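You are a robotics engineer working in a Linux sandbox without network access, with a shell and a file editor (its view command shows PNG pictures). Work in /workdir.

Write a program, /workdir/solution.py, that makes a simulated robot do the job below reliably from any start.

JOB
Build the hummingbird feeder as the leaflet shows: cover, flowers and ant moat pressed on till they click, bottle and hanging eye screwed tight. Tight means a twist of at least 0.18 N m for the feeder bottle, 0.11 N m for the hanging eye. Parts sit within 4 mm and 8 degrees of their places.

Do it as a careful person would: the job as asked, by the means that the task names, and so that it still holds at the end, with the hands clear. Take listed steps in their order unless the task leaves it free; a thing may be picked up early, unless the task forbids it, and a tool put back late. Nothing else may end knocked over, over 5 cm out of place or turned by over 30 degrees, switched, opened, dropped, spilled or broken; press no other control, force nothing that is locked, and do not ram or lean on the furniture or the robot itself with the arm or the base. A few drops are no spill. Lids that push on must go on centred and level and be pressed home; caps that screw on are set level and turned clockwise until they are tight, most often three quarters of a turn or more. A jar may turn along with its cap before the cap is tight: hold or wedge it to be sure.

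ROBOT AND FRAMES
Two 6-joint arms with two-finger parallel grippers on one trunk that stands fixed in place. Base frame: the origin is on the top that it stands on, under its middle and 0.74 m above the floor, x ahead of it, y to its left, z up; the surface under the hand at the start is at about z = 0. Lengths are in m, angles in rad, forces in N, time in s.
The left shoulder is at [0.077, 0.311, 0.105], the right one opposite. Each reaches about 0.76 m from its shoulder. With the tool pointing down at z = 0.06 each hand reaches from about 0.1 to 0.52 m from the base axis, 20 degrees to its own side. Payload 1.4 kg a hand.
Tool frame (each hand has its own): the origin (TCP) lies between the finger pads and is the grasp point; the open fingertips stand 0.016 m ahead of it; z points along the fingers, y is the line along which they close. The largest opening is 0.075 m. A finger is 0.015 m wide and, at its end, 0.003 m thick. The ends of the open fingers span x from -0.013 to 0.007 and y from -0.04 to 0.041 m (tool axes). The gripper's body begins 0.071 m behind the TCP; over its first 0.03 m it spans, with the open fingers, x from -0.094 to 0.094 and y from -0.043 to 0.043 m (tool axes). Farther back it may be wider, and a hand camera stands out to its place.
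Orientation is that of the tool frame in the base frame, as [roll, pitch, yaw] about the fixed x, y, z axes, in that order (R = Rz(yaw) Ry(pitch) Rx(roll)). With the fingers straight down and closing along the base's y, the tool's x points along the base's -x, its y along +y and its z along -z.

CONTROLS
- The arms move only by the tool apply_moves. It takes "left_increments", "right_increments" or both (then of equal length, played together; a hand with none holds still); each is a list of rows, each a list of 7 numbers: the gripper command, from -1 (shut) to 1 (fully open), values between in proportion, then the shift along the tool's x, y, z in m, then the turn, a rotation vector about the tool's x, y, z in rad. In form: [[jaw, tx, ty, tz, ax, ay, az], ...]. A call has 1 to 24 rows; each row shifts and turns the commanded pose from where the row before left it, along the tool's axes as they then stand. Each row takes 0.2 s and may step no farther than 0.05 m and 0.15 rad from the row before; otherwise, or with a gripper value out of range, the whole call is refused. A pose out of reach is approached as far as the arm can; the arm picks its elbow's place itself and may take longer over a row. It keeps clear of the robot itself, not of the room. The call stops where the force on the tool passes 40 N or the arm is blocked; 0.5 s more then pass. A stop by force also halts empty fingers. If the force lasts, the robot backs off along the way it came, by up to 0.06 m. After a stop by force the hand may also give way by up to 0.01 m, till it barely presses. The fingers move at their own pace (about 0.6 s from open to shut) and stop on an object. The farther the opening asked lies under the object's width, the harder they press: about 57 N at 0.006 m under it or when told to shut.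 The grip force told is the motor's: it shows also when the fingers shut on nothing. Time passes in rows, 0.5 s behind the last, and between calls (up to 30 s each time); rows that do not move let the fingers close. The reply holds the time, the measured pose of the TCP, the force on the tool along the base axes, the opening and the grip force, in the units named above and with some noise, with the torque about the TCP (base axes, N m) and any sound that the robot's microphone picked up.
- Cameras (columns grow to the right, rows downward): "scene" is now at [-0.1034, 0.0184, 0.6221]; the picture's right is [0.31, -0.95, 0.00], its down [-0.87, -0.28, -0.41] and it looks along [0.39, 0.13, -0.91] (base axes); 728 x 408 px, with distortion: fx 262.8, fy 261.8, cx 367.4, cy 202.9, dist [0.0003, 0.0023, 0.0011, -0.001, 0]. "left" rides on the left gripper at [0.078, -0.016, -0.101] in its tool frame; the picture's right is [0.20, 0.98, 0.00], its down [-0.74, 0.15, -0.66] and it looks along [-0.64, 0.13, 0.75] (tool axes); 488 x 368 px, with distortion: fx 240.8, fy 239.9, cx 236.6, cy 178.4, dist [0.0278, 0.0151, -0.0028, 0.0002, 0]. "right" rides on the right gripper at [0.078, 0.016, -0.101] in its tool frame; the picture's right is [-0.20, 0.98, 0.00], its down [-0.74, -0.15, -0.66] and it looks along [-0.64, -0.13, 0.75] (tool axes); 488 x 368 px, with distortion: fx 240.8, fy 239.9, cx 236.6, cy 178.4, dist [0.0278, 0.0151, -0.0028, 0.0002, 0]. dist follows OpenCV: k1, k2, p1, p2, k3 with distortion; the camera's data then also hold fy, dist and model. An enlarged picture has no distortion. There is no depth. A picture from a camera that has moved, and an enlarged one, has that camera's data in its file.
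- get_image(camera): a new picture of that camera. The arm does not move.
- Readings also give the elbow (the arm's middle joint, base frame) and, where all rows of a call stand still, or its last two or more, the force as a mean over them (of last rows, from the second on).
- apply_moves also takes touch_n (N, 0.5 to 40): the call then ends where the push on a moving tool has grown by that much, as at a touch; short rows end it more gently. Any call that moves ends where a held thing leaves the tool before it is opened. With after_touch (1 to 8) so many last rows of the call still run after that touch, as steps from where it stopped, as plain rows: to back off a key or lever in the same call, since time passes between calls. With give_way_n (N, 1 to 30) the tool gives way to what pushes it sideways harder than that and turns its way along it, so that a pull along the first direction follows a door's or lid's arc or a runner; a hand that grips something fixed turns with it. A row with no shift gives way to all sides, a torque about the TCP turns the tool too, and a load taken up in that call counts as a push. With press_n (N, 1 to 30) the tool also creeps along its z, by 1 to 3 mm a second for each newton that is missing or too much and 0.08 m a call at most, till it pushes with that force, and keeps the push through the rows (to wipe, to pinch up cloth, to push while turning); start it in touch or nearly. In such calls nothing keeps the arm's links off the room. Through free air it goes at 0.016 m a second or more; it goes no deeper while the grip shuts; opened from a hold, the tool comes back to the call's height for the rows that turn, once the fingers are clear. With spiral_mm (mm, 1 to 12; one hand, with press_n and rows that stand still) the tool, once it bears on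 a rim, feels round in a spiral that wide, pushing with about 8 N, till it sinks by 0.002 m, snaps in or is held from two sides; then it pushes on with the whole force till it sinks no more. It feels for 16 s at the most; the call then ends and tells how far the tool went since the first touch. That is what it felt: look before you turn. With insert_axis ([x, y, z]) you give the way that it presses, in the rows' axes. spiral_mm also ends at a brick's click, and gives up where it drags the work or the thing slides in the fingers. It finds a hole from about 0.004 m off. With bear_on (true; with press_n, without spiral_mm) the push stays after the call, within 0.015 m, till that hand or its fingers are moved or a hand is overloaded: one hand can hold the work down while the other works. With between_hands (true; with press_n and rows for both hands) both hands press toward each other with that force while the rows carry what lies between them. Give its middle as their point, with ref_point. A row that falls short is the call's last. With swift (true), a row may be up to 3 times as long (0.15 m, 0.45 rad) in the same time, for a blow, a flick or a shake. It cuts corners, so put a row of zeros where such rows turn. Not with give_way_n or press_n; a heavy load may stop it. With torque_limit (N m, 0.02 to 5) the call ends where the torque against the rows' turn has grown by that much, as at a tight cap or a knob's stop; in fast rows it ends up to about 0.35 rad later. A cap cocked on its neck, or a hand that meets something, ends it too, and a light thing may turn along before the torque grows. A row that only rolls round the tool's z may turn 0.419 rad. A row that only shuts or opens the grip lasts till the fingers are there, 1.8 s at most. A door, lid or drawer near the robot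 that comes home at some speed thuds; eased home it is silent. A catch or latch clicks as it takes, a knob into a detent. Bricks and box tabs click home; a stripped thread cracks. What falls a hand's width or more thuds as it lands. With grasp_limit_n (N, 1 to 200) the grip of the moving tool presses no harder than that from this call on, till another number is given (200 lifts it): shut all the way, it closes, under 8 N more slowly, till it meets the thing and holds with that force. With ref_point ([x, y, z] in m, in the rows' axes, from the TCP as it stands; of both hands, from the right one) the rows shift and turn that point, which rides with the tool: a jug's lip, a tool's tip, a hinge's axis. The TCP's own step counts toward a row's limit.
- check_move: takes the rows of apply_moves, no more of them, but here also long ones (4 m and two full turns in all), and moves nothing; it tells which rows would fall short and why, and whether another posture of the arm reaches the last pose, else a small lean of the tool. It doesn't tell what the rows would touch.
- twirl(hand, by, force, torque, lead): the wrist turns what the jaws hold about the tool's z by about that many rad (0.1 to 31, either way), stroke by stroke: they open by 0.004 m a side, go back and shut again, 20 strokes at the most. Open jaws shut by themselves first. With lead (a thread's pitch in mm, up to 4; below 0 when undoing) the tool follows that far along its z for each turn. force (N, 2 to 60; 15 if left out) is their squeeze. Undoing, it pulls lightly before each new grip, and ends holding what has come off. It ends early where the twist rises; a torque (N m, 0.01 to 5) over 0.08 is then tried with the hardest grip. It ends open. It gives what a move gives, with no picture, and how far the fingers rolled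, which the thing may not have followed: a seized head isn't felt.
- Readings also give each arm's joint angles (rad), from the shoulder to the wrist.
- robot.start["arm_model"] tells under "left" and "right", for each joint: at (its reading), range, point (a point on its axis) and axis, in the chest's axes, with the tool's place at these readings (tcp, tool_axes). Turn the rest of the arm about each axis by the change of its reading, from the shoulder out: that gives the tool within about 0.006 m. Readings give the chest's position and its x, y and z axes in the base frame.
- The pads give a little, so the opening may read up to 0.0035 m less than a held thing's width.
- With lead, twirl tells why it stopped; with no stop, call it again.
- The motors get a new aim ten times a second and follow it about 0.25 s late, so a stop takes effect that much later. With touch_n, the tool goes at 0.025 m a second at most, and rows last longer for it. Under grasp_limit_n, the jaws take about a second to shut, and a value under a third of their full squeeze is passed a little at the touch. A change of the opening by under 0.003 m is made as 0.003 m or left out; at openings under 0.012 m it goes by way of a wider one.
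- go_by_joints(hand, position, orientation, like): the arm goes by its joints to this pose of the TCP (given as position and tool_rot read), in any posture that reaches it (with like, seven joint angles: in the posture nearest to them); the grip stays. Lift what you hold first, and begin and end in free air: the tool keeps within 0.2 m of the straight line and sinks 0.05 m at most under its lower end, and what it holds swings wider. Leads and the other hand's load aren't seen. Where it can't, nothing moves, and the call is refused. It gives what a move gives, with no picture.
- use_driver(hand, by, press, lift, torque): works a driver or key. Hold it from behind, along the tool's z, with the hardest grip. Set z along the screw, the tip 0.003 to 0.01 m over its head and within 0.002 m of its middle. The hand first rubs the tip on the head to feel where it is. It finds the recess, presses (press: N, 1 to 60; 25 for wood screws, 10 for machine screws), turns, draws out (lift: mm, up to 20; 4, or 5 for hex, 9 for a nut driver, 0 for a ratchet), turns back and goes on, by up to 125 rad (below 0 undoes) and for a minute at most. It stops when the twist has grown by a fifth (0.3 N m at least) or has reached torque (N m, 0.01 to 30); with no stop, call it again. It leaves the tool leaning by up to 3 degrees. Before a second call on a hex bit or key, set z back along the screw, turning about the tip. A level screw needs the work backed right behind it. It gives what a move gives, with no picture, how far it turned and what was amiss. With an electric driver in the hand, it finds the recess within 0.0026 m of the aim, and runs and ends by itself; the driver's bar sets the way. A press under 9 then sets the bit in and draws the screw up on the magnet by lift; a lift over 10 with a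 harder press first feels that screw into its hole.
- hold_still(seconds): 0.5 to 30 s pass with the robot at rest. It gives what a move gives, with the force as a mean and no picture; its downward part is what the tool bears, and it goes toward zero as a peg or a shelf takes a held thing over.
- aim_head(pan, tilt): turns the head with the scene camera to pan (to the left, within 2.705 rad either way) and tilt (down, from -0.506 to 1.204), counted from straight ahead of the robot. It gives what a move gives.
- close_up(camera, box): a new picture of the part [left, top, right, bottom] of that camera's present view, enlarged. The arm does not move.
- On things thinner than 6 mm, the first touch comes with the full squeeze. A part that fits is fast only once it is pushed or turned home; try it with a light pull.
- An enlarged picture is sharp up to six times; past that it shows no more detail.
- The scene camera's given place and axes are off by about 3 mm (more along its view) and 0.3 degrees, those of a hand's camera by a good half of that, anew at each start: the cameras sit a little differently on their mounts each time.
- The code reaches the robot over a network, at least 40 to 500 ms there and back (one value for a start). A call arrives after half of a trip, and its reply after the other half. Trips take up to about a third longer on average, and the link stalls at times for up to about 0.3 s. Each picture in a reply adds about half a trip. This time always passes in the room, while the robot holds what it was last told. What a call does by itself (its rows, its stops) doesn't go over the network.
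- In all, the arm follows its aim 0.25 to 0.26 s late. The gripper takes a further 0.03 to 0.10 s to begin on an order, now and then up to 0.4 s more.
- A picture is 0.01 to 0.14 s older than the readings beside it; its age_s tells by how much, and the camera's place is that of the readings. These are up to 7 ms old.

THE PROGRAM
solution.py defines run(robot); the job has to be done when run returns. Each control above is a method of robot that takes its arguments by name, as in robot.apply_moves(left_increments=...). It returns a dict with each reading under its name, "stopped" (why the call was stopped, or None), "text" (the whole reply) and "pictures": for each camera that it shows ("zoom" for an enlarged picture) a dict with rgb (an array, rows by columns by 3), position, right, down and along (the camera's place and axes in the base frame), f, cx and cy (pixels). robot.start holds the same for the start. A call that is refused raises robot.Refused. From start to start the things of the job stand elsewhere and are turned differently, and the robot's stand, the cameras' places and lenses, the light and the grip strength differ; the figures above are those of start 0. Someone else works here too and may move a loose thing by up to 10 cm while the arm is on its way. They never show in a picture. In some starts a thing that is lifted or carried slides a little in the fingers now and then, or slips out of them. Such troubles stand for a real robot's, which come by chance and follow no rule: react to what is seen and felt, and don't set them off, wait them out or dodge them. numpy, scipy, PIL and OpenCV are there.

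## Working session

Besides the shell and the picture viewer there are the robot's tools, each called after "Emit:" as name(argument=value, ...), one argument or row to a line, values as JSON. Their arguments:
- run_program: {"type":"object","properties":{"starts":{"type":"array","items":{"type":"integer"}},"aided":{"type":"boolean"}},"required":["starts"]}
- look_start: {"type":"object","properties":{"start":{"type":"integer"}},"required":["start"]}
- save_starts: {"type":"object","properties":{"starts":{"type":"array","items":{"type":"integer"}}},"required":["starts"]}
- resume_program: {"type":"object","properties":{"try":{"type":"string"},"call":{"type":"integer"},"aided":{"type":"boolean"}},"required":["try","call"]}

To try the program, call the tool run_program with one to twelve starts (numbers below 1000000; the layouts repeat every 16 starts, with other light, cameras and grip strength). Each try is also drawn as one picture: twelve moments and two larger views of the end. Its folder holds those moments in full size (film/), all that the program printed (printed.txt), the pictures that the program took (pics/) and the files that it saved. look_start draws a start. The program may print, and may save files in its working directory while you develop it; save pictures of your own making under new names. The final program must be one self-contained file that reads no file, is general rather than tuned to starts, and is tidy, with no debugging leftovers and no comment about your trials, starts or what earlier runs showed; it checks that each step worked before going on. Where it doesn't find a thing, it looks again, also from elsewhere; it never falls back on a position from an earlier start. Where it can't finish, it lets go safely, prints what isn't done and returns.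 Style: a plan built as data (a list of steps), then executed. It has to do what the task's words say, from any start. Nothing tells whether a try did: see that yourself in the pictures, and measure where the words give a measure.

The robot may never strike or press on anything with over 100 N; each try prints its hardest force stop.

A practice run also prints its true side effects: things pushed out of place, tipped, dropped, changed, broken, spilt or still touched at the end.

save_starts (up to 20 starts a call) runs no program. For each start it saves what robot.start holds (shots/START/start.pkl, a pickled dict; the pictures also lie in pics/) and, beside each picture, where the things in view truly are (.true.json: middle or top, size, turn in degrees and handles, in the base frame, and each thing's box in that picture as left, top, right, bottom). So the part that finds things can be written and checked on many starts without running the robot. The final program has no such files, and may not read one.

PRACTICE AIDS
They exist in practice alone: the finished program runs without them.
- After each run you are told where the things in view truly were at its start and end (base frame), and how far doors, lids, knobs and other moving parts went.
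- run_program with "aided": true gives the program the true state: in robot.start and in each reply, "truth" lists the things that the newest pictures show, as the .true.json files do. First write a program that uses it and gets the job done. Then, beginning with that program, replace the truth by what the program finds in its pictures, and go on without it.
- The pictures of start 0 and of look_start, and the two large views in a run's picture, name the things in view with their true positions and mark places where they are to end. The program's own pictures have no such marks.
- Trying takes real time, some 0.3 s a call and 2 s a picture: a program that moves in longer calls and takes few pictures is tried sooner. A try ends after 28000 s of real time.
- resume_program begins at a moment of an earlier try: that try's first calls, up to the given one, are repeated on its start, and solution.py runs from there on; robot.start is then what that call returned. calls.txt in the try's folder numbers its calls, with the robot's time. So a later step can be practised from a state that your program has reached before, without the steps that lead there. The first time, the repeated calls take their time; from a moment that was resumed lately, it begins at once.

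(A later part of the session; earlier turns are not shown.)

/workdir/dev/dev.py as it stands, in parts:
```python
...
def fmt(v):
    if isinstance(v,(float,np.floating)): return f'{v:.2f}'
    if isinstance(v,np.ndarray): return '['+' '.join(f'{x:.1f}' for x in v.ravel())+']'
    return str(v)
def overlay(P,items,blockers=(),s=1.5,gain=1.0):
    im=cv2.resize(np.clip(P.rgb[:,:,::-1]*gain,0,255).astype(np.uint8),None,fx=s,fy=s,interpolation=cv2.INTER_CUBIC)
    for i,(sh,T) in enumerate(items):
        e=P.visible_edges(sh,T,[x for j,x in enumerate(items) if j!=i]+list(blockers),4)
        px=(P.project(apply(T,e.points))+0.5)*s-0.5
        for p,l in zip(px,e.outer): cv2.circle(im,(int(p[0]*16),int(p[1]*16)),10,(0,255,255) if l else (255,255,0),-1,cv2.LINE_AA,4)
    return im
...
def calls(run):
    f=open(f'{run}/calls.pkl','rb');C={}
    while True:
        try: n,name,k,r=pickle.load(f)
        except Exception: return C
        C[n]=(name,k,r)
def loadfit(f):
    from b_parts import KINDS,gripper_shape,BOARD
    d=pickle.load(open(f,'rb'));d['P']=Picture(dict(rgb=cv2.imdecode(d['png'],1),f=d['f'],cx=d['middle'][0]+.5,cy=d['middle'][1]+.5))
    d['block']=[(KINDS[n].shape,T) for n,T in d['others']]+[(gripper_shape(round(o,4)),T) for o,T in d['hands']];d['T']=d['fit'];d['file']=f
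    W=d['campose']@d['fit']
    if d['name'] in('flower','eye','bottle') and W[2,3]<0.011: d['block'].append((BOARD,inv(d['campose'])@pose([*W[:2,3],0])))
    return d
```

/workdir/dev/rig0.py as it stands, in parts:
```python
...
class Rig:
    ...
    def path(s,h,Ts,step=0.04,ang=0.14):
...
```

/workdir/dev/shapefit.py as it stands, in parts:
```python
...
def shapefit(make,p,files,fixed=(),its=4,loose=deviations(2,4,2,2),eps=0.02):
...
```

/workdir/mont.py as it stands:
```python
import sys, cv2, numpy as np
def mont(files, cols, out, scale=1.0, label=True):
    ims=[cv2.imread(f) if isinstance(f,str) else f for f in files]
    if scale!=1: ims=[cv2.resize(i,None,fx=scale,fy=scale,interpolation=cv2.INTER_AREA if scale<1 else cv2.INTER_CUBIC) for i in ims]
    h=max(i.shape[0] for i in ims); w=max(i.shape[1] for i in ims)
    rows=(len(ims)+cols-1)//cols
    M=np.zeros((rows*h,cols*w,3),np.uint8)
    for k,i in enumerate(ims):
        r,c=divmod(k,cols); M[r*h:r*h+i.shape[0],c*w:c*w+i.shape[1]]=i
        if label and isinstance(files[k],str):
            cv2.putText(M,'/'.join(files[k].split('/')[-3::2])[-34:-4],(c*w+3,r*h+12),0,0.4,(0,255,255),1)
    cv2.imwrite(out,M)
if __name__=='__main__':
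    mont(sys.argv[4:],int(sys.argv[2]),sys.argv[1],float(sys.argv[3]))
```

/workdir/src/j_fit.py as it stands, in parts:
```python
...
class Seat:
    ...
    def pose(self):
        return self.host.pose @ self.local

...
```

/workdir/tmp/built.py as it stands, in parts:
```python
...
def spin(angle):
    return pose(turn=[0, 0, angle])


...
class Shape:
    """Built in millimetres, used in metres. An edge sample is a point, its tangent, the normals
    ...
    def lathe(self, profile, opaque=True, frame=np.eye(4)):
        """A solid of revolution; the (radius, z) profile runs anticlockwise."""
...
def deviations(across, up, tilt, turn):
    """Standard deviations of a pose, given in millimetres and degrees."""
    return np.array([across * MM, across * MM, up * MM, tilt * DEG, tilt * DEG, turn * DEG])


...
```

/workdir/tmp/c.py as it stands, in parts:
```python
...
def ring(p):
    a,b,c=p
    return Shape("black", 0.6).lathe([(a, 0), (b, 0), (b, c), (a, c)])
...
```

```bash
cd /workdir && cat > tmp/b.py <<'EOF'
import sys,glob;sys.path.insert(0,'/workdir/dev')
from dev import *
for run in ['016_start0','017_start0','018_start0']+[r[5:] for r in sorted(glob.glob('runs/03[01]_*'))]:
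    L=[l for l in open(f'runs/{run}/log.txt') if 'gripped ring' in l]
    if not L:continue
    n=int(L[0].split()[0]);C=calls('runs/'+run)
    print(run,[(round(C[i][2]['left_grip_width']*1000,1),C[i][2]['left_finger_force']) for i in range(n,n+14) if i in C and C[i][0]=='apply_moves'][:5],C[n][1]['left_increments'][0][0],{k:v for k,v in C[n][1].items() if 'incr' not in k})
EOF
python3 tmp/b.py; awk '$1>=540 && $1<=552' runs/031_start10/log.txt | grep -v -E 'follow|trim|route' | tail -9| cut -c1-135; python3 mont.py tmp/a.png 3 0.55 runs/031_start6/fits/0551_ring.jpg runs/031_start10/fits/054[0-9]_ring.jpg runs/031_start10/fits/055[26]_ring.jpg
```

```text
016_start0 [(22.9, 3.7)] -1.0 {'grasp_limit_n': 5}
017_start0 [(23.9, 1.8), (23.9, 2.0), (23.9, 1.6), (23.9, 1.5), (23.9, 2.1)] -1.0 {'grasp_limit_n': 2}
018_start0 [(27.6, 0.5), (27.6, 0.5), (27.6, 0.0), (27.6, 0.3), (27.6, 1.0)] -0.2666666666666666 {}
030_start1 [(28.1, 0.7), (28.1, 0.6), (28.1, 0.7), (28.1, 0.6), (28.1, 0.9)] -0.2666666666666666 {}
030_start2 [(27.4, 1.2), (27.4, 1.3), (27.4, 1.2), (27.4, 0.6), (27.4, 1.0)] -0.2666666666666666 {}
030_start3 [(27.8, 0.4), (27.8, 0.6), (27.8, 0.7), (27.8, 0.8), (27.8, 0.7)] -0.2666666666666666 {}
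030_start4 [(28.1, 0.0), (28.1, 0.7), (28.1, 0.7), (28.1, 0.8), (27.7, 0.2)] -0.2666666666666666 {}
030_start5 [(27.5, 0.7), (27.5, 0.3), (27.5, 0.3), (27.5, 0.5), (27.5, 0.5)] -0.2666666666666666 {}
031_start10 [(27.3, 0.2), (27.6, 1.3), (27.2, 0.0), (27.2, 0.1), (27.2, 0.1)] -0.2666666666666666 {}
031_start11 [(25.7, 1.5), (28.7, 0.0), (28.7, 0.0), (28.7, 0.0)] -0.2666666666666666 {}
031_start25 [(27.6, 1.1), (27.6, 1.1), (27.6, 0.4), (27.6, 0.5), (27.6, 1.1)] -0.2666666666666666 {}
031_start6 [(25.9, 1.5), (28.8, 0.1), (28.8, 0.0), (28.8, 0.0)] -0.2666666666666666 {}
031_start8 [(28.1, 0.8), (28.1, 0.3), (28.1, 0.6), (27.7, 0.1), (28.1, 0.3)] -0.2666666666666666 {}
 547  785.5 .look left ring sup 0.92 360 sur 2 d [0.7 -0.5 0.4] [-0.5 1.2 -1.2] at [409.1 318.5 20.8] 0.23
 547  785.5   align [1.5 -2.3 -1.8] [-0.1 0.0 0.7] [0.7 -1.0 -0.2 -0.1 0.0 0.2]
 548  788.2 ..  at left [407.9 319.8 38.3] F [-0.4 0.1 0.7] M [1.0 6.0 -9.0] w 43.80 strain [-0.5 0.6 0.6 -0.7 0.5 -0.5]
 549  788.2 .look left ring sup 0.87 363 sur 12 d [-0.5 0.7 0.6] [-0.1 1.6 -1.5] at [409.0 318.4 20.8] 0.30
 549  788.2   align [0.5 -1.0 0.2] [-0.3 -0.2 1.4] [0.4 -0.9 0.2 -0.2 -0.1 0.2]
 550  790.2 ..  at left [407.7 318.9 38.3] F [-0.5 0.0 1.3] M [3.0 -2.0 -3.0] w 27.30 strain [-0.6 0.6 0.6 -0.6 -0.2 -0.3]
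 550  790.2 gripped ring 27.30 29
 551  793.5 ..  at left [408.5 319.4 70.6] F [-0.3 0.1 -1.5] M [3.0 -3.0 -1.0] w 27.60 strain [-0.4 -0.6 -0.7 1.1 -0.1 0.0]
 552  793.5 .look left ring sup 0.66 348 sur 71 d [-0.5 -2.2 -0.5] [-0.1 -26.1 29.5] at [2.7 0.1 18.5] 4.40
```

View /workdir/tmp/a.png

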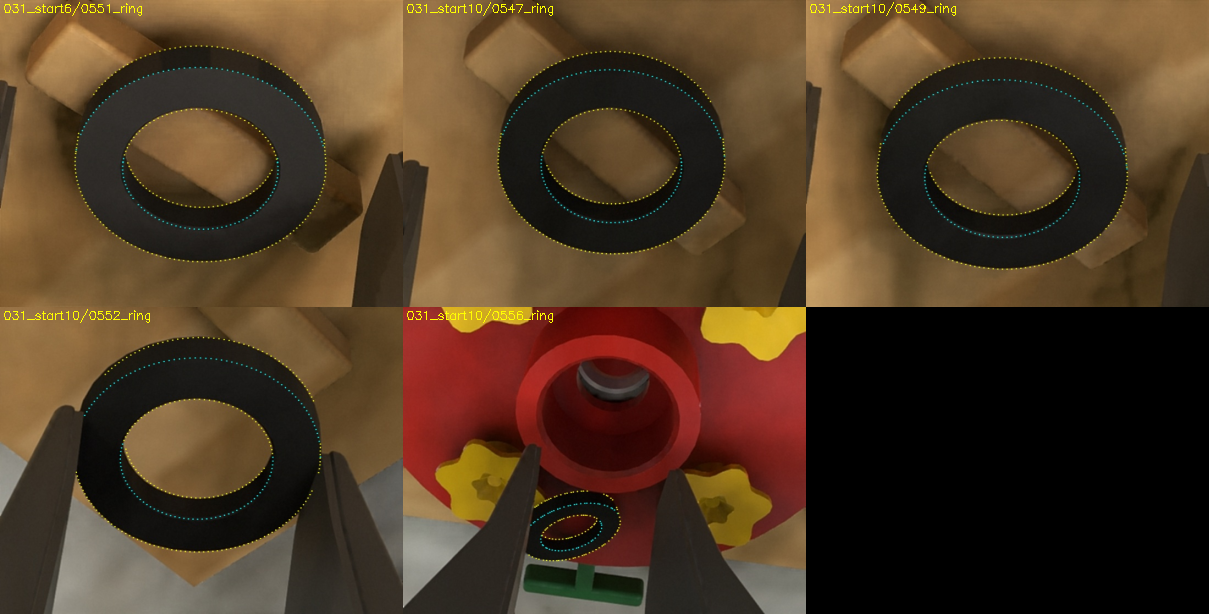

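```bash
cd /workdir && ls runs/016_start0/fits runs/017_start0/fits | grep ring | tr '\n' ' '; cat > tmp/b.py <<'EOF'
import sys;sys.path.insert(0,'/workdir/dev')
from shapefit import *
out=[]
for run in ('016','017'):
    f=sorted(glob.glob(f'runs/{run}_start0/fits/*ring.pkl'))[-3];d=loadfit(f);print(f,d['held'],d['hands'][0][0])
    H=d['hands'][0][1];T=d['fit'];L=inv(H)@T;T=T@spin(np.arctan2(L[1,1],L[1,0]));d['fit']=d['T']=T
    def make(p):
        s=Shape("black", 0.6).lathe([(p[2], 0), (14.5, 0), (14.5, 4), (p[2], 4)],frame=pose(turn=np.diag([p[0]/14.5,p[1]/14.5,p[3]/4])));return s
    p,D=shapefit(make,[d['hands'][0][0]*500,14.5,9.1,4],[d],its=9,loose=deviations(1,1,3,3))
    print(fmt((inv(H)@d['T'])[:3,3]/MM))
    cv2.imwrite(f'tmp/o{run}.png',overlay(d['P'],[(make(p),d['T'])],d['block'],gain=1.5))
EOF
python3 tmp/b.py | grep -v -E '^[1-7] sup'; python3 mont.py tmp/a.png 2 0.6 tmp/o016.png tmp/o017.png
```

```text
0528_ring.jpg 0528_ring.pkl 0530_ring.jpg 0530_ring.pkl 0532_ring.jpg 0532_ring.pkl 0534_ring.jpg 0534_ring.pkl 0527_ring.jpg 0527_ring.pkl 0529_ring.jpg 0529_ring.pkl 0531_ring.jpg 0531_ring.pkl 0534_ring.jpg 0534_ring.pkl 0535_ring.jpg 0535_ring.pkl 0537_ring.jpg 0537_ring.pkl 0540_ring.jpg 0540_ring.pkl 0543_ring.jpg 0543_ring.pkl 0546_ring.jpg 0546_ring.pkl 0549_ring.jpg 0549_ring.pkl 0554_ring.jpg 0554_ring.pkl 0555_ring.jpg 0555_ring.pkl 0556_ring.jpg 0556_ring.pkl 0557_ring.png 0568_ring.png runs/016_start0/fits/0530_ring.pkl False 0.0452
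0 sup 0.139 min 0.14 rms 1.140 [22.6 14.5  9.1  4. ]
8 sup 0.116 min 0.12 rms 1.168 [23.48 12.46  8.97  4.8 ]
[1.1 0.7 35.2]
runs/017_start0/fits/0554_ring.pkl False 0.0359
0 sup 0.270 min 0.27 rms 1.158 [17.95 14.5   9.1   4.  ]
8 sup 0.279 min 0.28 rms 1.061 [17.79 12.48  8.69  3.75]
[-12.1 1.3 39.4]
```

View /workdir/tmp/a.png

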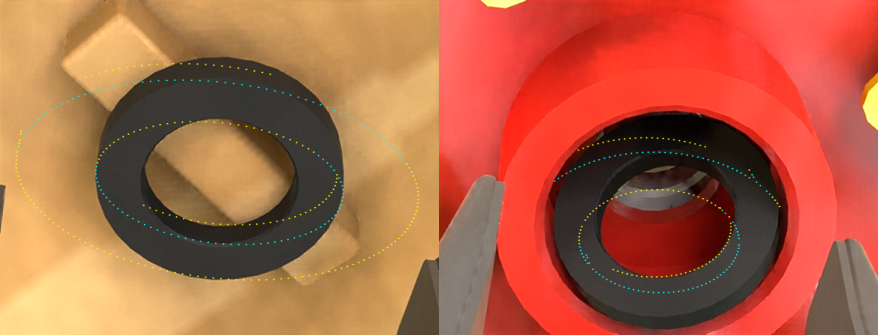

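```bash
cd /workdir && sed -i "s/for run in ('016','017'):/for run,k in (('016','016_start0\/fits\/0534'),('017','017_start0\/fits\/0540'),('018','017_start0\/fits\/0549')):/; s/f=sorted(glob.glob(f'runs\/{run}_start0\/fits\/\*ring.pkl'))\[-3\]/f=f'runs\/{k}_ring.pkl'/" tmp/b.py; python3 tmp/b.py | grep -v -E '^[1-7] sup'; python3 mont.py tmp/a.png 3 0.6 tmp/o016.png tmp/o017.png tmp/o018.png; awk '$1>=531 && $1<=557' runs/017_start0/log.txt | grep -v -E 'follow|trim|route|cover|align' | cut -c1-135
```

```text
runs/016_start0/fits/0534_ring.pkl False 0.0452
0 sup 0.150 min 0.15 rms 1.134 [22.6 14.5  9.1  4. ]
8 sup 0.097 min 0.10 rms 1.265 [22.53 11.14  8.92  5.24]
[0.9 -1.5 15.2]
runs/017_start0/fits/0540_ring.pkl True 0.0239
0 sup 0.161 min 0.16 rms 1.378 [11.95 14.5   9.1   4.  ]
8 sup 0.931 min 0.93 rms 0.541 [14.   16.5   9.18  4.57]
[-6.3 2.1 32.1]
runs/017_start0/fits/0549_ring.pkl True 0.0239
0 sup 0.176 min 0.18 rms 1.322 [11.95 14.5   9.1   4.  ]
8 sup 0.127 min 0.13 rms 1.259 [14.09 25.79  9.28  3.21]
[-7.1 3.0 36.6]
 531  733.6 .look left ring sup 0.81 363 sur 1 d [0.1 0.0 0.1] [-0.2 0.3 -0.4] at [375.1 360.9 20.5] 0.30
 532  736.2 ..  at left [374.4 361.2 37.8] F [-0.3 -0.2 0.9] M [0.0 6.0 -1.0] w 23.90 strain [0.1 0.6 0.3 -0.3 -0.3 -0.5]
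 532  736.2 gripped ring 23.90 29
 533  739.5 ..  at left [374.2 360.6 69.0] F [0.9 0.8 -0.9] M [2.0 2.0 -5.0] w 23.90 strain [-0.1 -0.7 -0.7 0.7 -0.2 -0.6]
 534  739.5 .look left ring sup 0.31 310 sur 0 d [-0.9 -2.1 2.1] [-2.2 -0.5 -0.7] at [1.3 0.6 17.2] 0.30
 535  739.5 .look left ring sup 0.65 312 sur 92 d [-0.3 -3.8 19.5] [-10.2 -4.1 -3.6] at [-8.3 2.2 33.9] 11.75
 535  739.5 CHECKPOINT ringheld call 535
 536  744.4 ..  at left [284.6 152.9 103.0] F [-0.2 1.2 -0.1] M [-7.0 -3.0 -6.0] w 23.90 strain [-0.5 0.8 0.1 0.7 -0.9 -0.4]
 537  744.4 .look left ring sup 0.65 312 sur 4 d [-0.0 -0.1 1.1] [-0.5 -0.2 -0.2] at [-8.7 2.3 34.5] 0.56
 538  744.4   offset [-0.8 0.4 29.7] [-0.5 -0.0 -0.0]
 539  747.3 ..  at left [286.4 151.4 93.1] F [0.2 0.6 0.5] M [-2.0 10.0 -5.0] w 23.90 strain [-0.5 0.5 0.8 -0.6 -0.7 -0.4]
 540  747.3 .look left ring sup 0.65 312 sur 2 d [-0.0 -0.1 0.6] [-0.3 -0.9 0.9] at [-8.8 2.3 34.7] 0.27
 541  747.3   offset [0.2 -1.2 19.9] [-0.3 -0.1 0.0]
 542  750.4 ..  at left [285.6 152.8 93.6] F [-0.4 1.4 0.0] M [3.0 1.0 -5.0] w 23.90 strain [-0.2 0.4 0.3 -0.7 0.9 -0.3]
 543  750.4 .look left ring sup 0.64 311 sur 1 d [-0.0 -0.0 0.3] [-0.1 0.2 -0.5] at [-8.9 2.3 34.8] 0.19
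 544  750.4   offset [-0.6 0.9 20.3] [0.2 -0.0 0.0]
 545  753.5 ..  at left [285.7 152.3 93.2] F [0.2 1.1 -0.4] M [2.0 1.0 -2.0] w 23.90 strain [-0.2 0.2 0.2 -0.7 0.4 -0.1]
 546  753.5 .look left ring sup 0.63 311 sur 0 d [0.0 -0.0 0.1] [0.0 0.3 -0.5] at [-8.9 2.3 34.8] 0.16
 547  753.5   offset [-0.2 -0.5 20.0] [-0.1 0.0 0.0]
 548  756.1 ..  at left [286.8 151.0 88.0] F [1.3 0.0 0.5] M [-1.0 6.0 -4.0] w 23.90 strain [0.0 0.5 1.0 -0.6 -0.7 -0.1]
 549  756.1 .look left ring sup 0.63 310 sur 0 d [-0.0 -0.0 0.1] [-0.0 0.2 -0.4] at [-8.9 2.3 34.8] 0.17
 550  756.1   offset [1.0 -1.1 14.6] [-0.1 -0.1 0.0]
 551  758.1 ..  at left [286.7 151.4 88.0] F [1.1 0.3 0.2] M [2.0 -1.0 2.0] w 23.90 strain [-0.0 -0.0 0.1 -0.1 -0.1 0.0]
 552  759.3 ..  at left [286.7 151.6 88.0] F [0.1 0.0 -0.3] M [-1.0 1.0 -2.0] w 35.90 strain [-0.1 0.0 0.1 -0.1 -0.1 0.0]
 554  759.3 .look left ring sup 0.35 258 sur 0 d [1.2 7.5 -5.5] [-1.2 -2.3 -1.7] at [0.0 0.0 10.7] 0.06
 555  759.3 .look left ring sup 0.41 268 sur 0 d [1.1 7.3 -3.9] [-0.9 3.6 -9.4] at [0.0 0.0 10.7] 0.06
 556  759.3 .look left ring sup 0.42 255 sur 0 d [1.2 7.4 -4.6] [-1.3 -0.8 -3.4] at [0.0 0.0 10.7] 0.06
 556  759.3 off [0.0 0.0 0.0] [0.0 0.0 0.0] 
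 557  759.3 CHECKPOINT ring call 557
```

View /workdir/tmp/a.png

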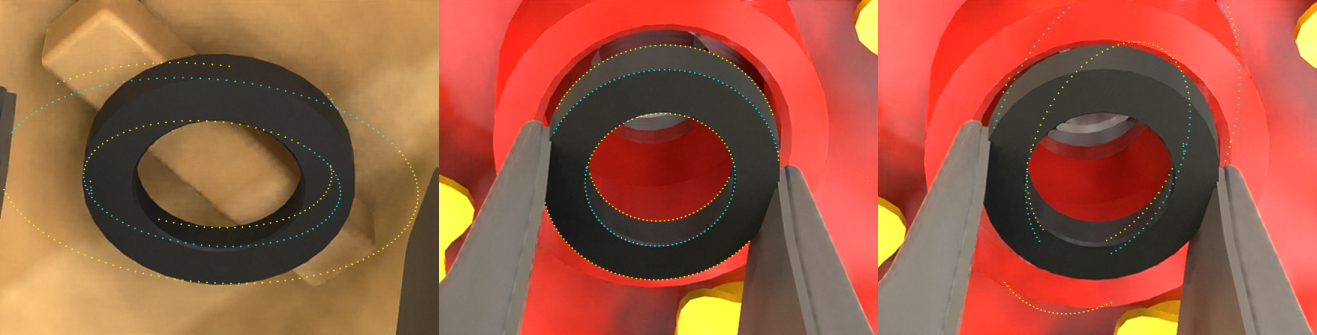

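```bash
cd /workdir && wc -l src/*.py && cat src/a_geometry.py src/b_parts.py
```

```text
  265 src/a_geometry.py
  161 src/b_parts.py
  191 src/c_vision.py
  141 src/d_belief.py
  226 src/e_arm.py
  171 src/f_sight.py
  192 src/g_motion.py
   80 src/h_setup.py
  204 src/i_hands.py
  107 src/j_fit.py
  104 src/k_screw.py
  195 src/l_plan.py
 2037 total
import itertools
from dataclasses import dataclass, field
from functools import lru_cache

import cv2
import numpy as np
from scipy.optimize import least_squares
from scipy.spatial import ConvexHull
from scipy.spatial.transform import Rotation

MM = 0.001
DEG = np.pi / 180
UP = np.array([0.0, 0.0, 1.0])


# --------------------------------------------------------------------------------------
# Rigid motions
# --------------------------------------------------------------------------------------

def rot(vector):
    return cv2.Rodrigues(np.asarray(vector, float))[0]


def rotvec(matrix):
    return Rotation.from_matrix(matrix[:3, :3]).as_rotvec()


def pose(place=(0, 0, 0), turn=None):
    T = np.eye(4)
    T[:3, 3] = place
    if turn is not None:
        T[:3, :3] = turn[:3, :3] if np.ndim(turn) == 2 else rot(turn)
    return T


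def spin(angle):
    return pose(turn=[0, 0, angle])


def inv(T):
    return pose(-T[:3, :3].T @ T[:3, 3], T[:3, :3].T)


def apply(T, points):
    return np.asarray(points, float) @ T[:3, :3].T + T[:3, 3]


def nudge(T, step):
    """T shifted by step[:3] and turned about its own origin by step[3:], in its parent's axes."""
    return pose(T[:3, 3] + step[:3], rot(step[3:]) @ T[:3, :3])


def gap(A, B):
    """The step for which nudge(A, step) is B."""
    return np.r_[B[:3, 3] - A[:3, 3], rotvec(B[:3, :3] @ A[:3, :3].T)]


def raised(T, height):
    return pose(UP * height) @ T


def skew(v):
    return np.array([[0, -v[2], v[1]], [v[2], 0, -v[0]], [-v[1], v[0], 0.0]])


def norm(v):
    return np.linalg.norm(v, axis=-1)


def unit(v):
    v = np.asarray(v, float)
    return v / np.maximum(norm(v), 1e-12)[..., None]


def wrap(angle, period=2 * np.pi):
    return (angle + period / 2) % period - period / 2


def heading(T):
    return np.arctan2(T[1, 0] - T[0, 1], T[0, 0] + T[1, 1])


def lean(T):
    return np.arccos(np.clip(T[2, 2], -1, 1))


def around(count, phase=0.0):
    a = phase + 2 * np.pi * np.arange(count) / count
    return np.c_[np.cos(a), np.sin(a), np.zeros(count)]


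def grid(reach, step):
    ticks = np.arange(-round(reach / step), round(reach / step) + 1) * step
    return np.array(list(itertools.product(ticks, ticks, [0.0])))


def line_to(A, B, step):
    """Poses along the straight way from A to B, at most a step (m) apart."""
    whole = gap(A, B)
    count = int(max(norm(whole[:3]), 0.2 * norm(whole[3:])) / step) + 1
    return np.array([nudge(A, whole * (k + 1) / count) for k in range(count)])


# --------------------------------------------------------------------------------------
# Shapes: the edges that a thing shows, and the solids that hide edges behind them
# --------------------------------------------------------------------------------------

class Shape:
    """Built in millimetres, used in metres. An edge sample is a point, its tangent, the normals
    of the two faces that meet there, the radius of its rounding, whether it is a crease and
    whether it has the shape's colour."""

    def __init__(self, colour=None, spacing=1.0):
        self.colour = colour
        self.spacing = spacing
        self.edges = np.zeros((0, 15))
        self.lathes = []
        self.triangles = np.zeros((0, 3, 3))

    def _add(self, frame, points, tangent, first, second, rounding, crease):
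        R = frame[:3, :3]
        columns = [apply(frame, points) * MM]
        columns += [np.broadcast_to(v, points.shape) @ R.T for v in (tangent, first, second)]
        columns += [np.full((len(points), 1), float(v)) for v in (rounding * MM, crease, bool(self.colour))]
        self.edges = np.vstack([self.edges, np.hstack(columns)])
        low, high = self.edges[:, :3].min(0), self.edges[:, :3].max(0)
        self.centre = (low + high) / 2
        self.plain = self.edges[:, 14].all()
        self.radius = (norm(self.edges[:, :3] - self.centre) + self.edges[:, 12]).max()

    def line(self, a, b, first, second, rounding=0.0, crease=True, frame=np.eye(4)):
        a, b = np.asarray(a, float), np.asarray(b, float)
        count = int(norm(b - a) / self.spacing + 0.713)
        if count:
            along = (np.arange(count)[:, None] + 0.5) / count
            self._add(frame, a + along * (b - a), unit(b - a), first, second, rounding, crease)
        return self

    def circle(self, radius, z, first=(0, 1), second=(0, 1), crease=True, frame=np.eye(4)):
        out = around(int(2 * np.pi * radius / self.spacing) + 6)
        self._add(frame, out * radius + UP * z, np.cross(UP, out), out * first[0] + UP * first[1],
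                  out * second[0] + UP * second[1], 0, crease)
        return self

    def lathe(self, profile, opaque=True, frame=np.eye(4)):
        """A solid of revolution; the (radius, z) profile runs anticlockwise."""
        corners = np.array(profile, float)
        ends = np.roll(corners, -1, 0)
        normals = unit((ends - corners)[:, ::-1] * [1, -1])
        out, before, after = around(120), around(120, -np.pi / 120), around(120, np.pi / 120)
        for i, (a, b, n) in enumerate(zip(corners, ends, normals)):
            if a[0] > 0:
                self.circle(*a, normals[i - 1], n, normals[i - 1] @ n < 0.85, frame)
            count = int(abs(b[1] - a[1]) / self.spacing + 0.213)
            for k in range(count if a[0] + b[0] > 0 else 0):
                r, z = a + (b - a) * (k + 0.5) / count
                self._add(frame, out * r + UP * z, UP * n[0] - out * n[1],
                          before * n[0] + UP * n[1], after * n[0] + UP * n[1], 0, False)
        if opaque:
            self.lathes.append((np.linalg.inv(pose(frame[:3, 3] * MM, frame)), corners * MM, ends * MM))
        return self

    def loft(self, rings, rounding=0.0, frame=np.eye(4), opaque=True, creased=True):
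        """A solid through anticlockwise rings of corners, lowest first, grown by its rounding."""
        rings = np.array(rings, float)
        creased = creased and not rounding
        for k, (low, high) in enumerate(zip(rings, rings[1:])):
            normals = unit(np.cross(np.roll(low, -1, 0) - low, high - low))
            for i, n in enumerate(normals):
                j = (i + 1) % len(low)
                if k == 0:
                    self.line(low[i], low[j], n, -UP, rounding, creased, frame)
                if k == len(rings) - 2:
                    self.line(high[i], high[j], n, UP, rounding, creased, frame)
                crease = creased and normals[i - 1] @ n < 0.5
                self.line(low[i], high[i], normals[i - 1], n, rounding, crease, frame)
            if opaque:
                self.hull(np.vstack([low, high]), frame)
        return self

    def prism(self, outline, bottom, top, rounding=0.0, frame=np.eye(4), opaque=True):
        return self.loft([[(x, y, z) for x, y in outline] for z in (bottom, top)], rounding, frame, opaque)

    def rod(self, a, b, radius, across):
        """A round bar; across is any direction square to it."""
        sides = around(4)[:, :2] @ [across, unit(np.cross(np.subtract(b, a), across))]
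        for i in range(4):
            self.line(a, b, sides[i - 1], sides[i], radius, False)
        corners = around(8)[:, :2] @ sides[:2] * radius * 0.97
        return self.hull(np.vstack([corners + a, corners + b])) if radius > 1 else self

    def box(self, x, y, z, rounding=0.0, frame=np.eye(4)):
        (x0, x1), (y0, y1), (z0, z1) = [(min(v) + rounding, max(v) - rounding) for v in (x, y, z)]
        self.prism([(x0, y0), (x1, y0), (x1, y1), (x0, y1)], z0, z1, rounding, frame, opaque=False)
        return self.block(*[(min(v) + 0.3 * rounding, max(v) - 0.3 * rounding) for v in (x, y, z)], frame)

    def block(self, x, y, z, frame=np.eye(4)):
        return self.hull(list(itertools.product(x, y, z)), frame)

    def hull(self, points, frame=np.eye(4)):
        """A convex solid that hides things but has no edges of its own."""
        points = apply(frame, points) * MM
        self.triangles = np.vstack([self.triangles, points[ConvexHull(points).simplices]])
        return self

    def outline(self, eye, rows=None):
        """The edges that face an eye: their rows, points, tangents, outward directions and
        whether they lie on the silhouette. A face seen at a grazing angle mirrors its
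        surroundings, so its edges are left out."""
        e = self.edges
        sight = unit(eye - e[:, :3])
        facing1, facing2 = (e[:, 6:9] * sight).sum(1), (e[:, 9:12] * sight).sum(1)
        limb = (facing1 > 0) != (facing2 > 0)
        if rows is None:
            mirrors = (np.maximum(facing1, facing2) < 0.22) & ((e[:, 6:9] * e[:, 9:12]).sum(1) < 0.5)
            rows = np.flatnonzero((limb | (e[:, 13] > 0) & (facing1 > 0)) & ~(mirrors & (e[:, 12] < 2 * MM)))
        e, limb = e[rows], limb[rows]
        out = unit(e[:, 6:9] + e[:, 9:12])
        side = unit(np.cross(e[:, 3:6], sight[rows]))
        side *= np.sign((side * out).sum(1))[:, None]
        out = np.where(limb[:, None], side, out)
        return rows, e[:, :3] + out * e[:, 12:13], e[:, 3:6], out, limb

    def hides(self, eye, points):
        """Whether the solids lie between the eye and each point."""
        hidden = np.zeros(len(points), bool)
        ray = points - eye
        reach = np.clip(ray @ (self.centre - eye) / (ray * ray).sum(1), 0, 1)
        near = np.flatnonzero(norm(eye + ray * reach[:, None] - self.centre) < self.radius + 2 * MM)
        if not len(near):
            return hidden
        with np.errstate(divide="ignore", invalid="ignore"):
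            for frame, a, b in self.lathes:
                hidden[near] |= self._meets_lathe(apply(frame, eye), ray[near] @ frame[:3, :3].T, a, b)
            if len(self.triangles):
                hidden[near] |= self._meets_triangles(eye, ray[near])
        return hidden

    @staticmethod
    def _meets_lathe(eye, ray, starts, ends):
        dd, de, ee = (ray[:, :2] ** 2).sum(1), ray[:, :2] @ eye[:2], eye[:2] @ eye[:2]
        met = np.zeros(len(ray), bool)
        for (r0, z0), (r1, z1) in zip(starts, ends):
            if abs(z1 - z0) < 1e-5:
                t = (z0 - eye[2]) / ray[:, 2]
                rr = ee + 2 * t * de + t * t * dd
                met |= (t > 0) & (t < 1) & ((rr - r0 * r0) * (rr - r1 * r1) < 0)
            elif r0 + r1 > 0:
                slope = (r1 - r0) / (z1 - z0)
                u, v = r0 + slope * (eye[2] - z0), slope * ray[:, 2]
                a, b = dd - v * v, de - u * v
                root = np.sqrt(b * b - a * (ee - u * u))
                for t in ((-b - root) / a, (-b + root) / a):
                    z = eye[2] + t * ray[:, 2]
                    met |= (t > 0) & (t < 1) & ((z - z0) * (z - z1) < 0)
        return met

    def _meets_triangles(self, eye, ray):
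        a = self.triangles[:, 0]
        e1, e2, s = self.triangles[:, 1] - a, self.triangles[:, 2] - a, eye - a
        n = np.cross(e1, e2)
        det = -ray @ n.T
        u, v, t = ray @ np.cross(e2, s).T / det, ray @ np.cross(s, e1).T / det, (s * n).sum(1) / det
        return ((u >= 0) & (v >= 0) & (u + v <= 1) & (t > 0) & (t < 1)).any(1)

from a_geometry import *  # BUILD


# --------------------------------------------------------------------------------------
# The feeder's parts and the gripper (millimetres; a part's origin is the middle of its lower mating end)
# --------------------------------------------------------------------------------------

FINGERTIP = 16 * MM
WIDEST = 75 * MM
DOWN = pose(turn=np.diag([-1.0, 1.0, -1.0]))
FINGER_SECTIONS = [(-60, -66, 7.6, 3.5, 28), (-41.3, -53, 7.3, 2.2, 19.2),  # z, x from, to, y from, to
                   (-12.1, -29, 6.6, 0.4, 7.4), (16, -5.95, 5.95, 0, 2.6)]


@lru_cache(maxsize=16)
def gripper_shape(opening):
    shape = Shape()
    for side in (1, -1):
        rings = []
        for z, x0, x1, inner, outer in FINGER_SECTIONS:
            y0, y1 = sorted(side * (opening / MM / 2 + y) for y in (inner, outer))
            rings.append([(x0, y0, z), (x1, y0, z), (x1, y1, z), (x0, y1, z)])
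        shape.loft(rings, creased=False)
    shape.box((-95, 10), (-60, 60), (-110, -63))
    shape.edges = shape.edges[shape.edges[:, 2] > -38 * MM]
    return shape


def dish_shape():
    shape = Shape("red", 1.2).lathe([(0, 0.9), (58, 0.9), (58, 28), (55.8, 28), (55, 27.2), (55, 4),
                                     (8.95, 4), (8.95, 16), (6.95, 18), (0, 18)])
    half = np.array([(55, -12.4), (69.8, -12.4), (69.8, -3.4), (66.2, -3.4), (66.2, -7.4), (59.2, -7.4)])
    for frame in (spin(k * np.pi / 2) for k in range(4)):
        shape.box((55, 78), (-12.35, 12.35), (0, 11.75), frame=frame)
        shape.prism(np.vstack([half, half[::-1] * [1, -1]]), 11.75, 24.85, frame=frame, opaque=False)
        for side in (np.array([1, 1]), np.array([-1, -1])):
            shape.block((55, 69.8), side * (7.4, 12.4), (0, 24.85), frame)
            shape.block((66.2, 69.8), side * (3.4, 12.4), (0, 24.85), frame)
            shape.block((57, 79), side * (12, 28), (-1, 8), frame)
    return shape


def valve_shape():
    return Shape(None, 0.8).lathe([(9.35, 0), (27, 0), (27, 3.9), (14, 3.9), (14, 18), (10.1, 18), (9.35, 17.2)])


def perch_shape():
    shape = Shape("green", 0.7).box((29.1, 35.9), (-22, 22), (0, 9.8), 1.7)
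    return shape.box((0, 31.5), (-2.7, 2.7), (0, 9.7), 0.1).box((-2.9, 2.9), (-6.95, 6.95), (0, 9.8), 0.6)


def cover_shape():
    shape = Shape("red").lathe([(8.7, 6), (51, 6), (51, 0), (54.5, 0), (54.5, 6), (66.5, 6), (66.5, 10), (21, 10),
                                (21, 28.05), (16.25, 28.05), (15.2, 26.7), (15.2, 10.7), (8.7, 10.7)])
    for port in around(4, np.pi / 4) * 42:
        shape.circle(5.1, 10, frame=pose(port))
    return shape


def flower_shape():
    petals = around(48)[:, :2] * (13.6 + 1.76 * around(8)[np.arange(48) % 8, :1])
    shape = Shape("yellow", 0.7).lathe([(0, 0), (4.5, 0), (4.95, 0.5), (4.95, 7.35), (8, 7.35), (8, 16.45), (0, 16.45)])
    shape.prism(petals, 16.45, 18.5, opaque=False)
    for k in range(0, 24, 8):
        shape.hull([(*petals[k + i], z) for i in (-4, -2, 0, 2, 4, 20, 22, 24, 26, 28) for z in (16.45, 18.5)])
    return shape


def ring_shape(squash=np.eye(4)):
    return Shape("black", 0.6).lathe([(9, 0), (14.5, 0), (14.5, 4), (9, 4)], frame=squash)


def bottle_shape():
    shape = Shape().lathe([(0, 0), (14.7, 0), (14.2, 21.7), (27.65, 36.7), (27.95, 42), (27.95, 87.5), (25.8, 92.4),
                           (13.25, 98.4), (5.75, 98.4), (5.75, 108.5), (4.75, 109.2), (0, 109.2)])
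    shape.edges[norm(shape.edges[:, :2]) > 17 * MM, 13] = 0
    shape.colour = "red"
    for z, side in itertools.product((49, 65, 81), (1, -1)):
        shape.circle(28.1, z + 0.75 * side, (1, 0.02 * side), (-1, 0.02 * side), crease=False)
    return shape


def moat_shape():
    return Shape("green", 0.8).lathe([(6.3, 0), (12.95, 0), (12.95, 12), (22.9, 12), (22.9, 15), (25, 15), (25, 32),
                                      (22.2, 32), (22.2, 15), (9, 15), (9, 33), (5, 33), (4.25, 32.2), (4.25, 20),
                                      (0, 20), (0, 12), (6.3, 12)])


def eye_shape():
    shape = Shape("gold", 0.7).lathe([(0, 0), (3.1, 0), (4, 0.9), (4, 10), (8, 10), (8, 14.05), (0, 14.05)])
    loop = around(12)[:, [0, 2, 1]] * 13.07 + UP * 27.95
    for a, b in zip(loop, np.roll(loop, -1, 0)):
        shape.rod(a, b, 2.8, np.array([0.0, 1.0, 0.0]))
    return shape


BOARD_TOP = 14 * MM
BOARD = Shape(spacing=20).box((-60, 60), (-60, 60), (0, BOARD_TOP / MM - 0.3))


@dataclass
class Grip:
    """A way to hold a part: the middle of the contact, the width there, how far the fingertips
    reach past it, the lowest that they may go, and the hand's headings in the part's frame."""
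    middle: tuple
    width: float
    depth: float
    lowest: float
    headings: tuple = (0.0,)
    for_fitting: bool = True

    def hand(self, turn, slant):
        """The hand's pose in the part's frame; a slant points the fingers away from the camera."""
        dip = self.middle[2] - self.depth * np.cos(slant) - 6 * abs(np.sin(slant))
        middle = (np.array(self.middle) + UP * max(0.0, self.lowest - dip)) * MM
        return pose(middle) @ spin(turn) @ DOWN @ pose(turn=[0, -slant, 0]) @ pose(UP * (self.depth * MM - FINGERTIP))


@dataclass
class Kind:
    """folds: its rotational symmetry (0 for round). rest: its height where it is laid out.
    bulk: upright cylinders (x, y, radius, top) that enclose it. entry: how far it sinks from
    first meeting its seat. pitch: that of its thread. soft: it goes oval in a grip."""
    name: str
    count: int
    shape: Shape
    folds: int
    rest: float
    bulk: list
    grips: list = field(default_factory=list)
    entry: float = 0.0
    pitch: float = 0.0
    soft: bool = False

    @property
    def keyed(self):
        """Whether it matters how it is turned in its seat."""
        return bool(self.folds and not self.pitch)

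    def turns(self, at_seat=False):
        """The turns about its axis that make no difference."""
        count = self.folds if self.keyed or self.folds and not at_seat else 24
        return np.arange(count) * 2 * np.pi / count


KINDS = {kind.name: kind for kind in [
    Kind("dish", 1, dish_shape(), 4, 6, [(0, 0, 58, 28)] + [(x, y, 16, 25) for x, y, _ in around(4) * 58]),
    Kind("cover", 1, cover_shape(), 4, 0, [(0, 0, 66.5, 10), (0, 0, 21, 28)],
         [Grip((0, 0, 21), 41, 8, 12.5, tuple(np.arange(6) * np.pi / 12))], entry=6),
    Kind("moat", 1, moat_shape(), 0, 0, [(0, 0, 25, 33)], [Grip((0, 0, 24), 50, 9, 12)], entry=11.5),
    Kind("valve", 1, valve_shape(), 0, 0, [(0, 0, 27, 4), (0, 0, 14, 18)], [Grip((0, 0, 13), 28, 7, 6)], entry=14),
    Kind("bottle", 1, bottle_shape(), 0, 4, [(0, 0, 28.5, 98), (0, 0, 6, 109)],
         [Grip((0, 0, 68), 55.5, 12, 45)], entry=15, pitch=3),
    Kind("perch", 4, perch_shape(), 1, 0, [(0, 0, 8, 10), (17, 0, 8, 10), (32, -12, 10, 10), (32, 12, 10, 10)],
         [Grip((32.5, 13, 5), 6.8, 4, 1, (np.pi / 2,)), Grip((32.5, -13, 5), 6.8, 4, 1, (-np.pi / 2,)),
          Grip((18, 0, 5), 5.4, 4, 1, (np.pi,), False), Grip((14, 0, 5), 5.4, 4, 1, (0.0,), False)], entry=13),
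    Kind("flower", 4, flower_shape(), 6, 6, [(0, 0, 15, 19)], [Grip((0, 0, 17.5), 28, 6, 10.5)], entry=7.4),
    Kind("ring", 1, ring_shape(), 0, 21, [(0, 0, 14.5, 4)], [Grip((0, 0, 3), 29, 2, 1)], entry=17.5, soft=True),
    Kind("eye", 1, eye_shape(), 2, 4, [(0, 0, 16.5, 45)],
         [Grip((0, 0, 32), 5.7, 10, 15), Grip((0, 0, 28), 31.5, 5.5, 15, (np.pi / 2,), False)], entry=10, pitch=1.25),
]}
```

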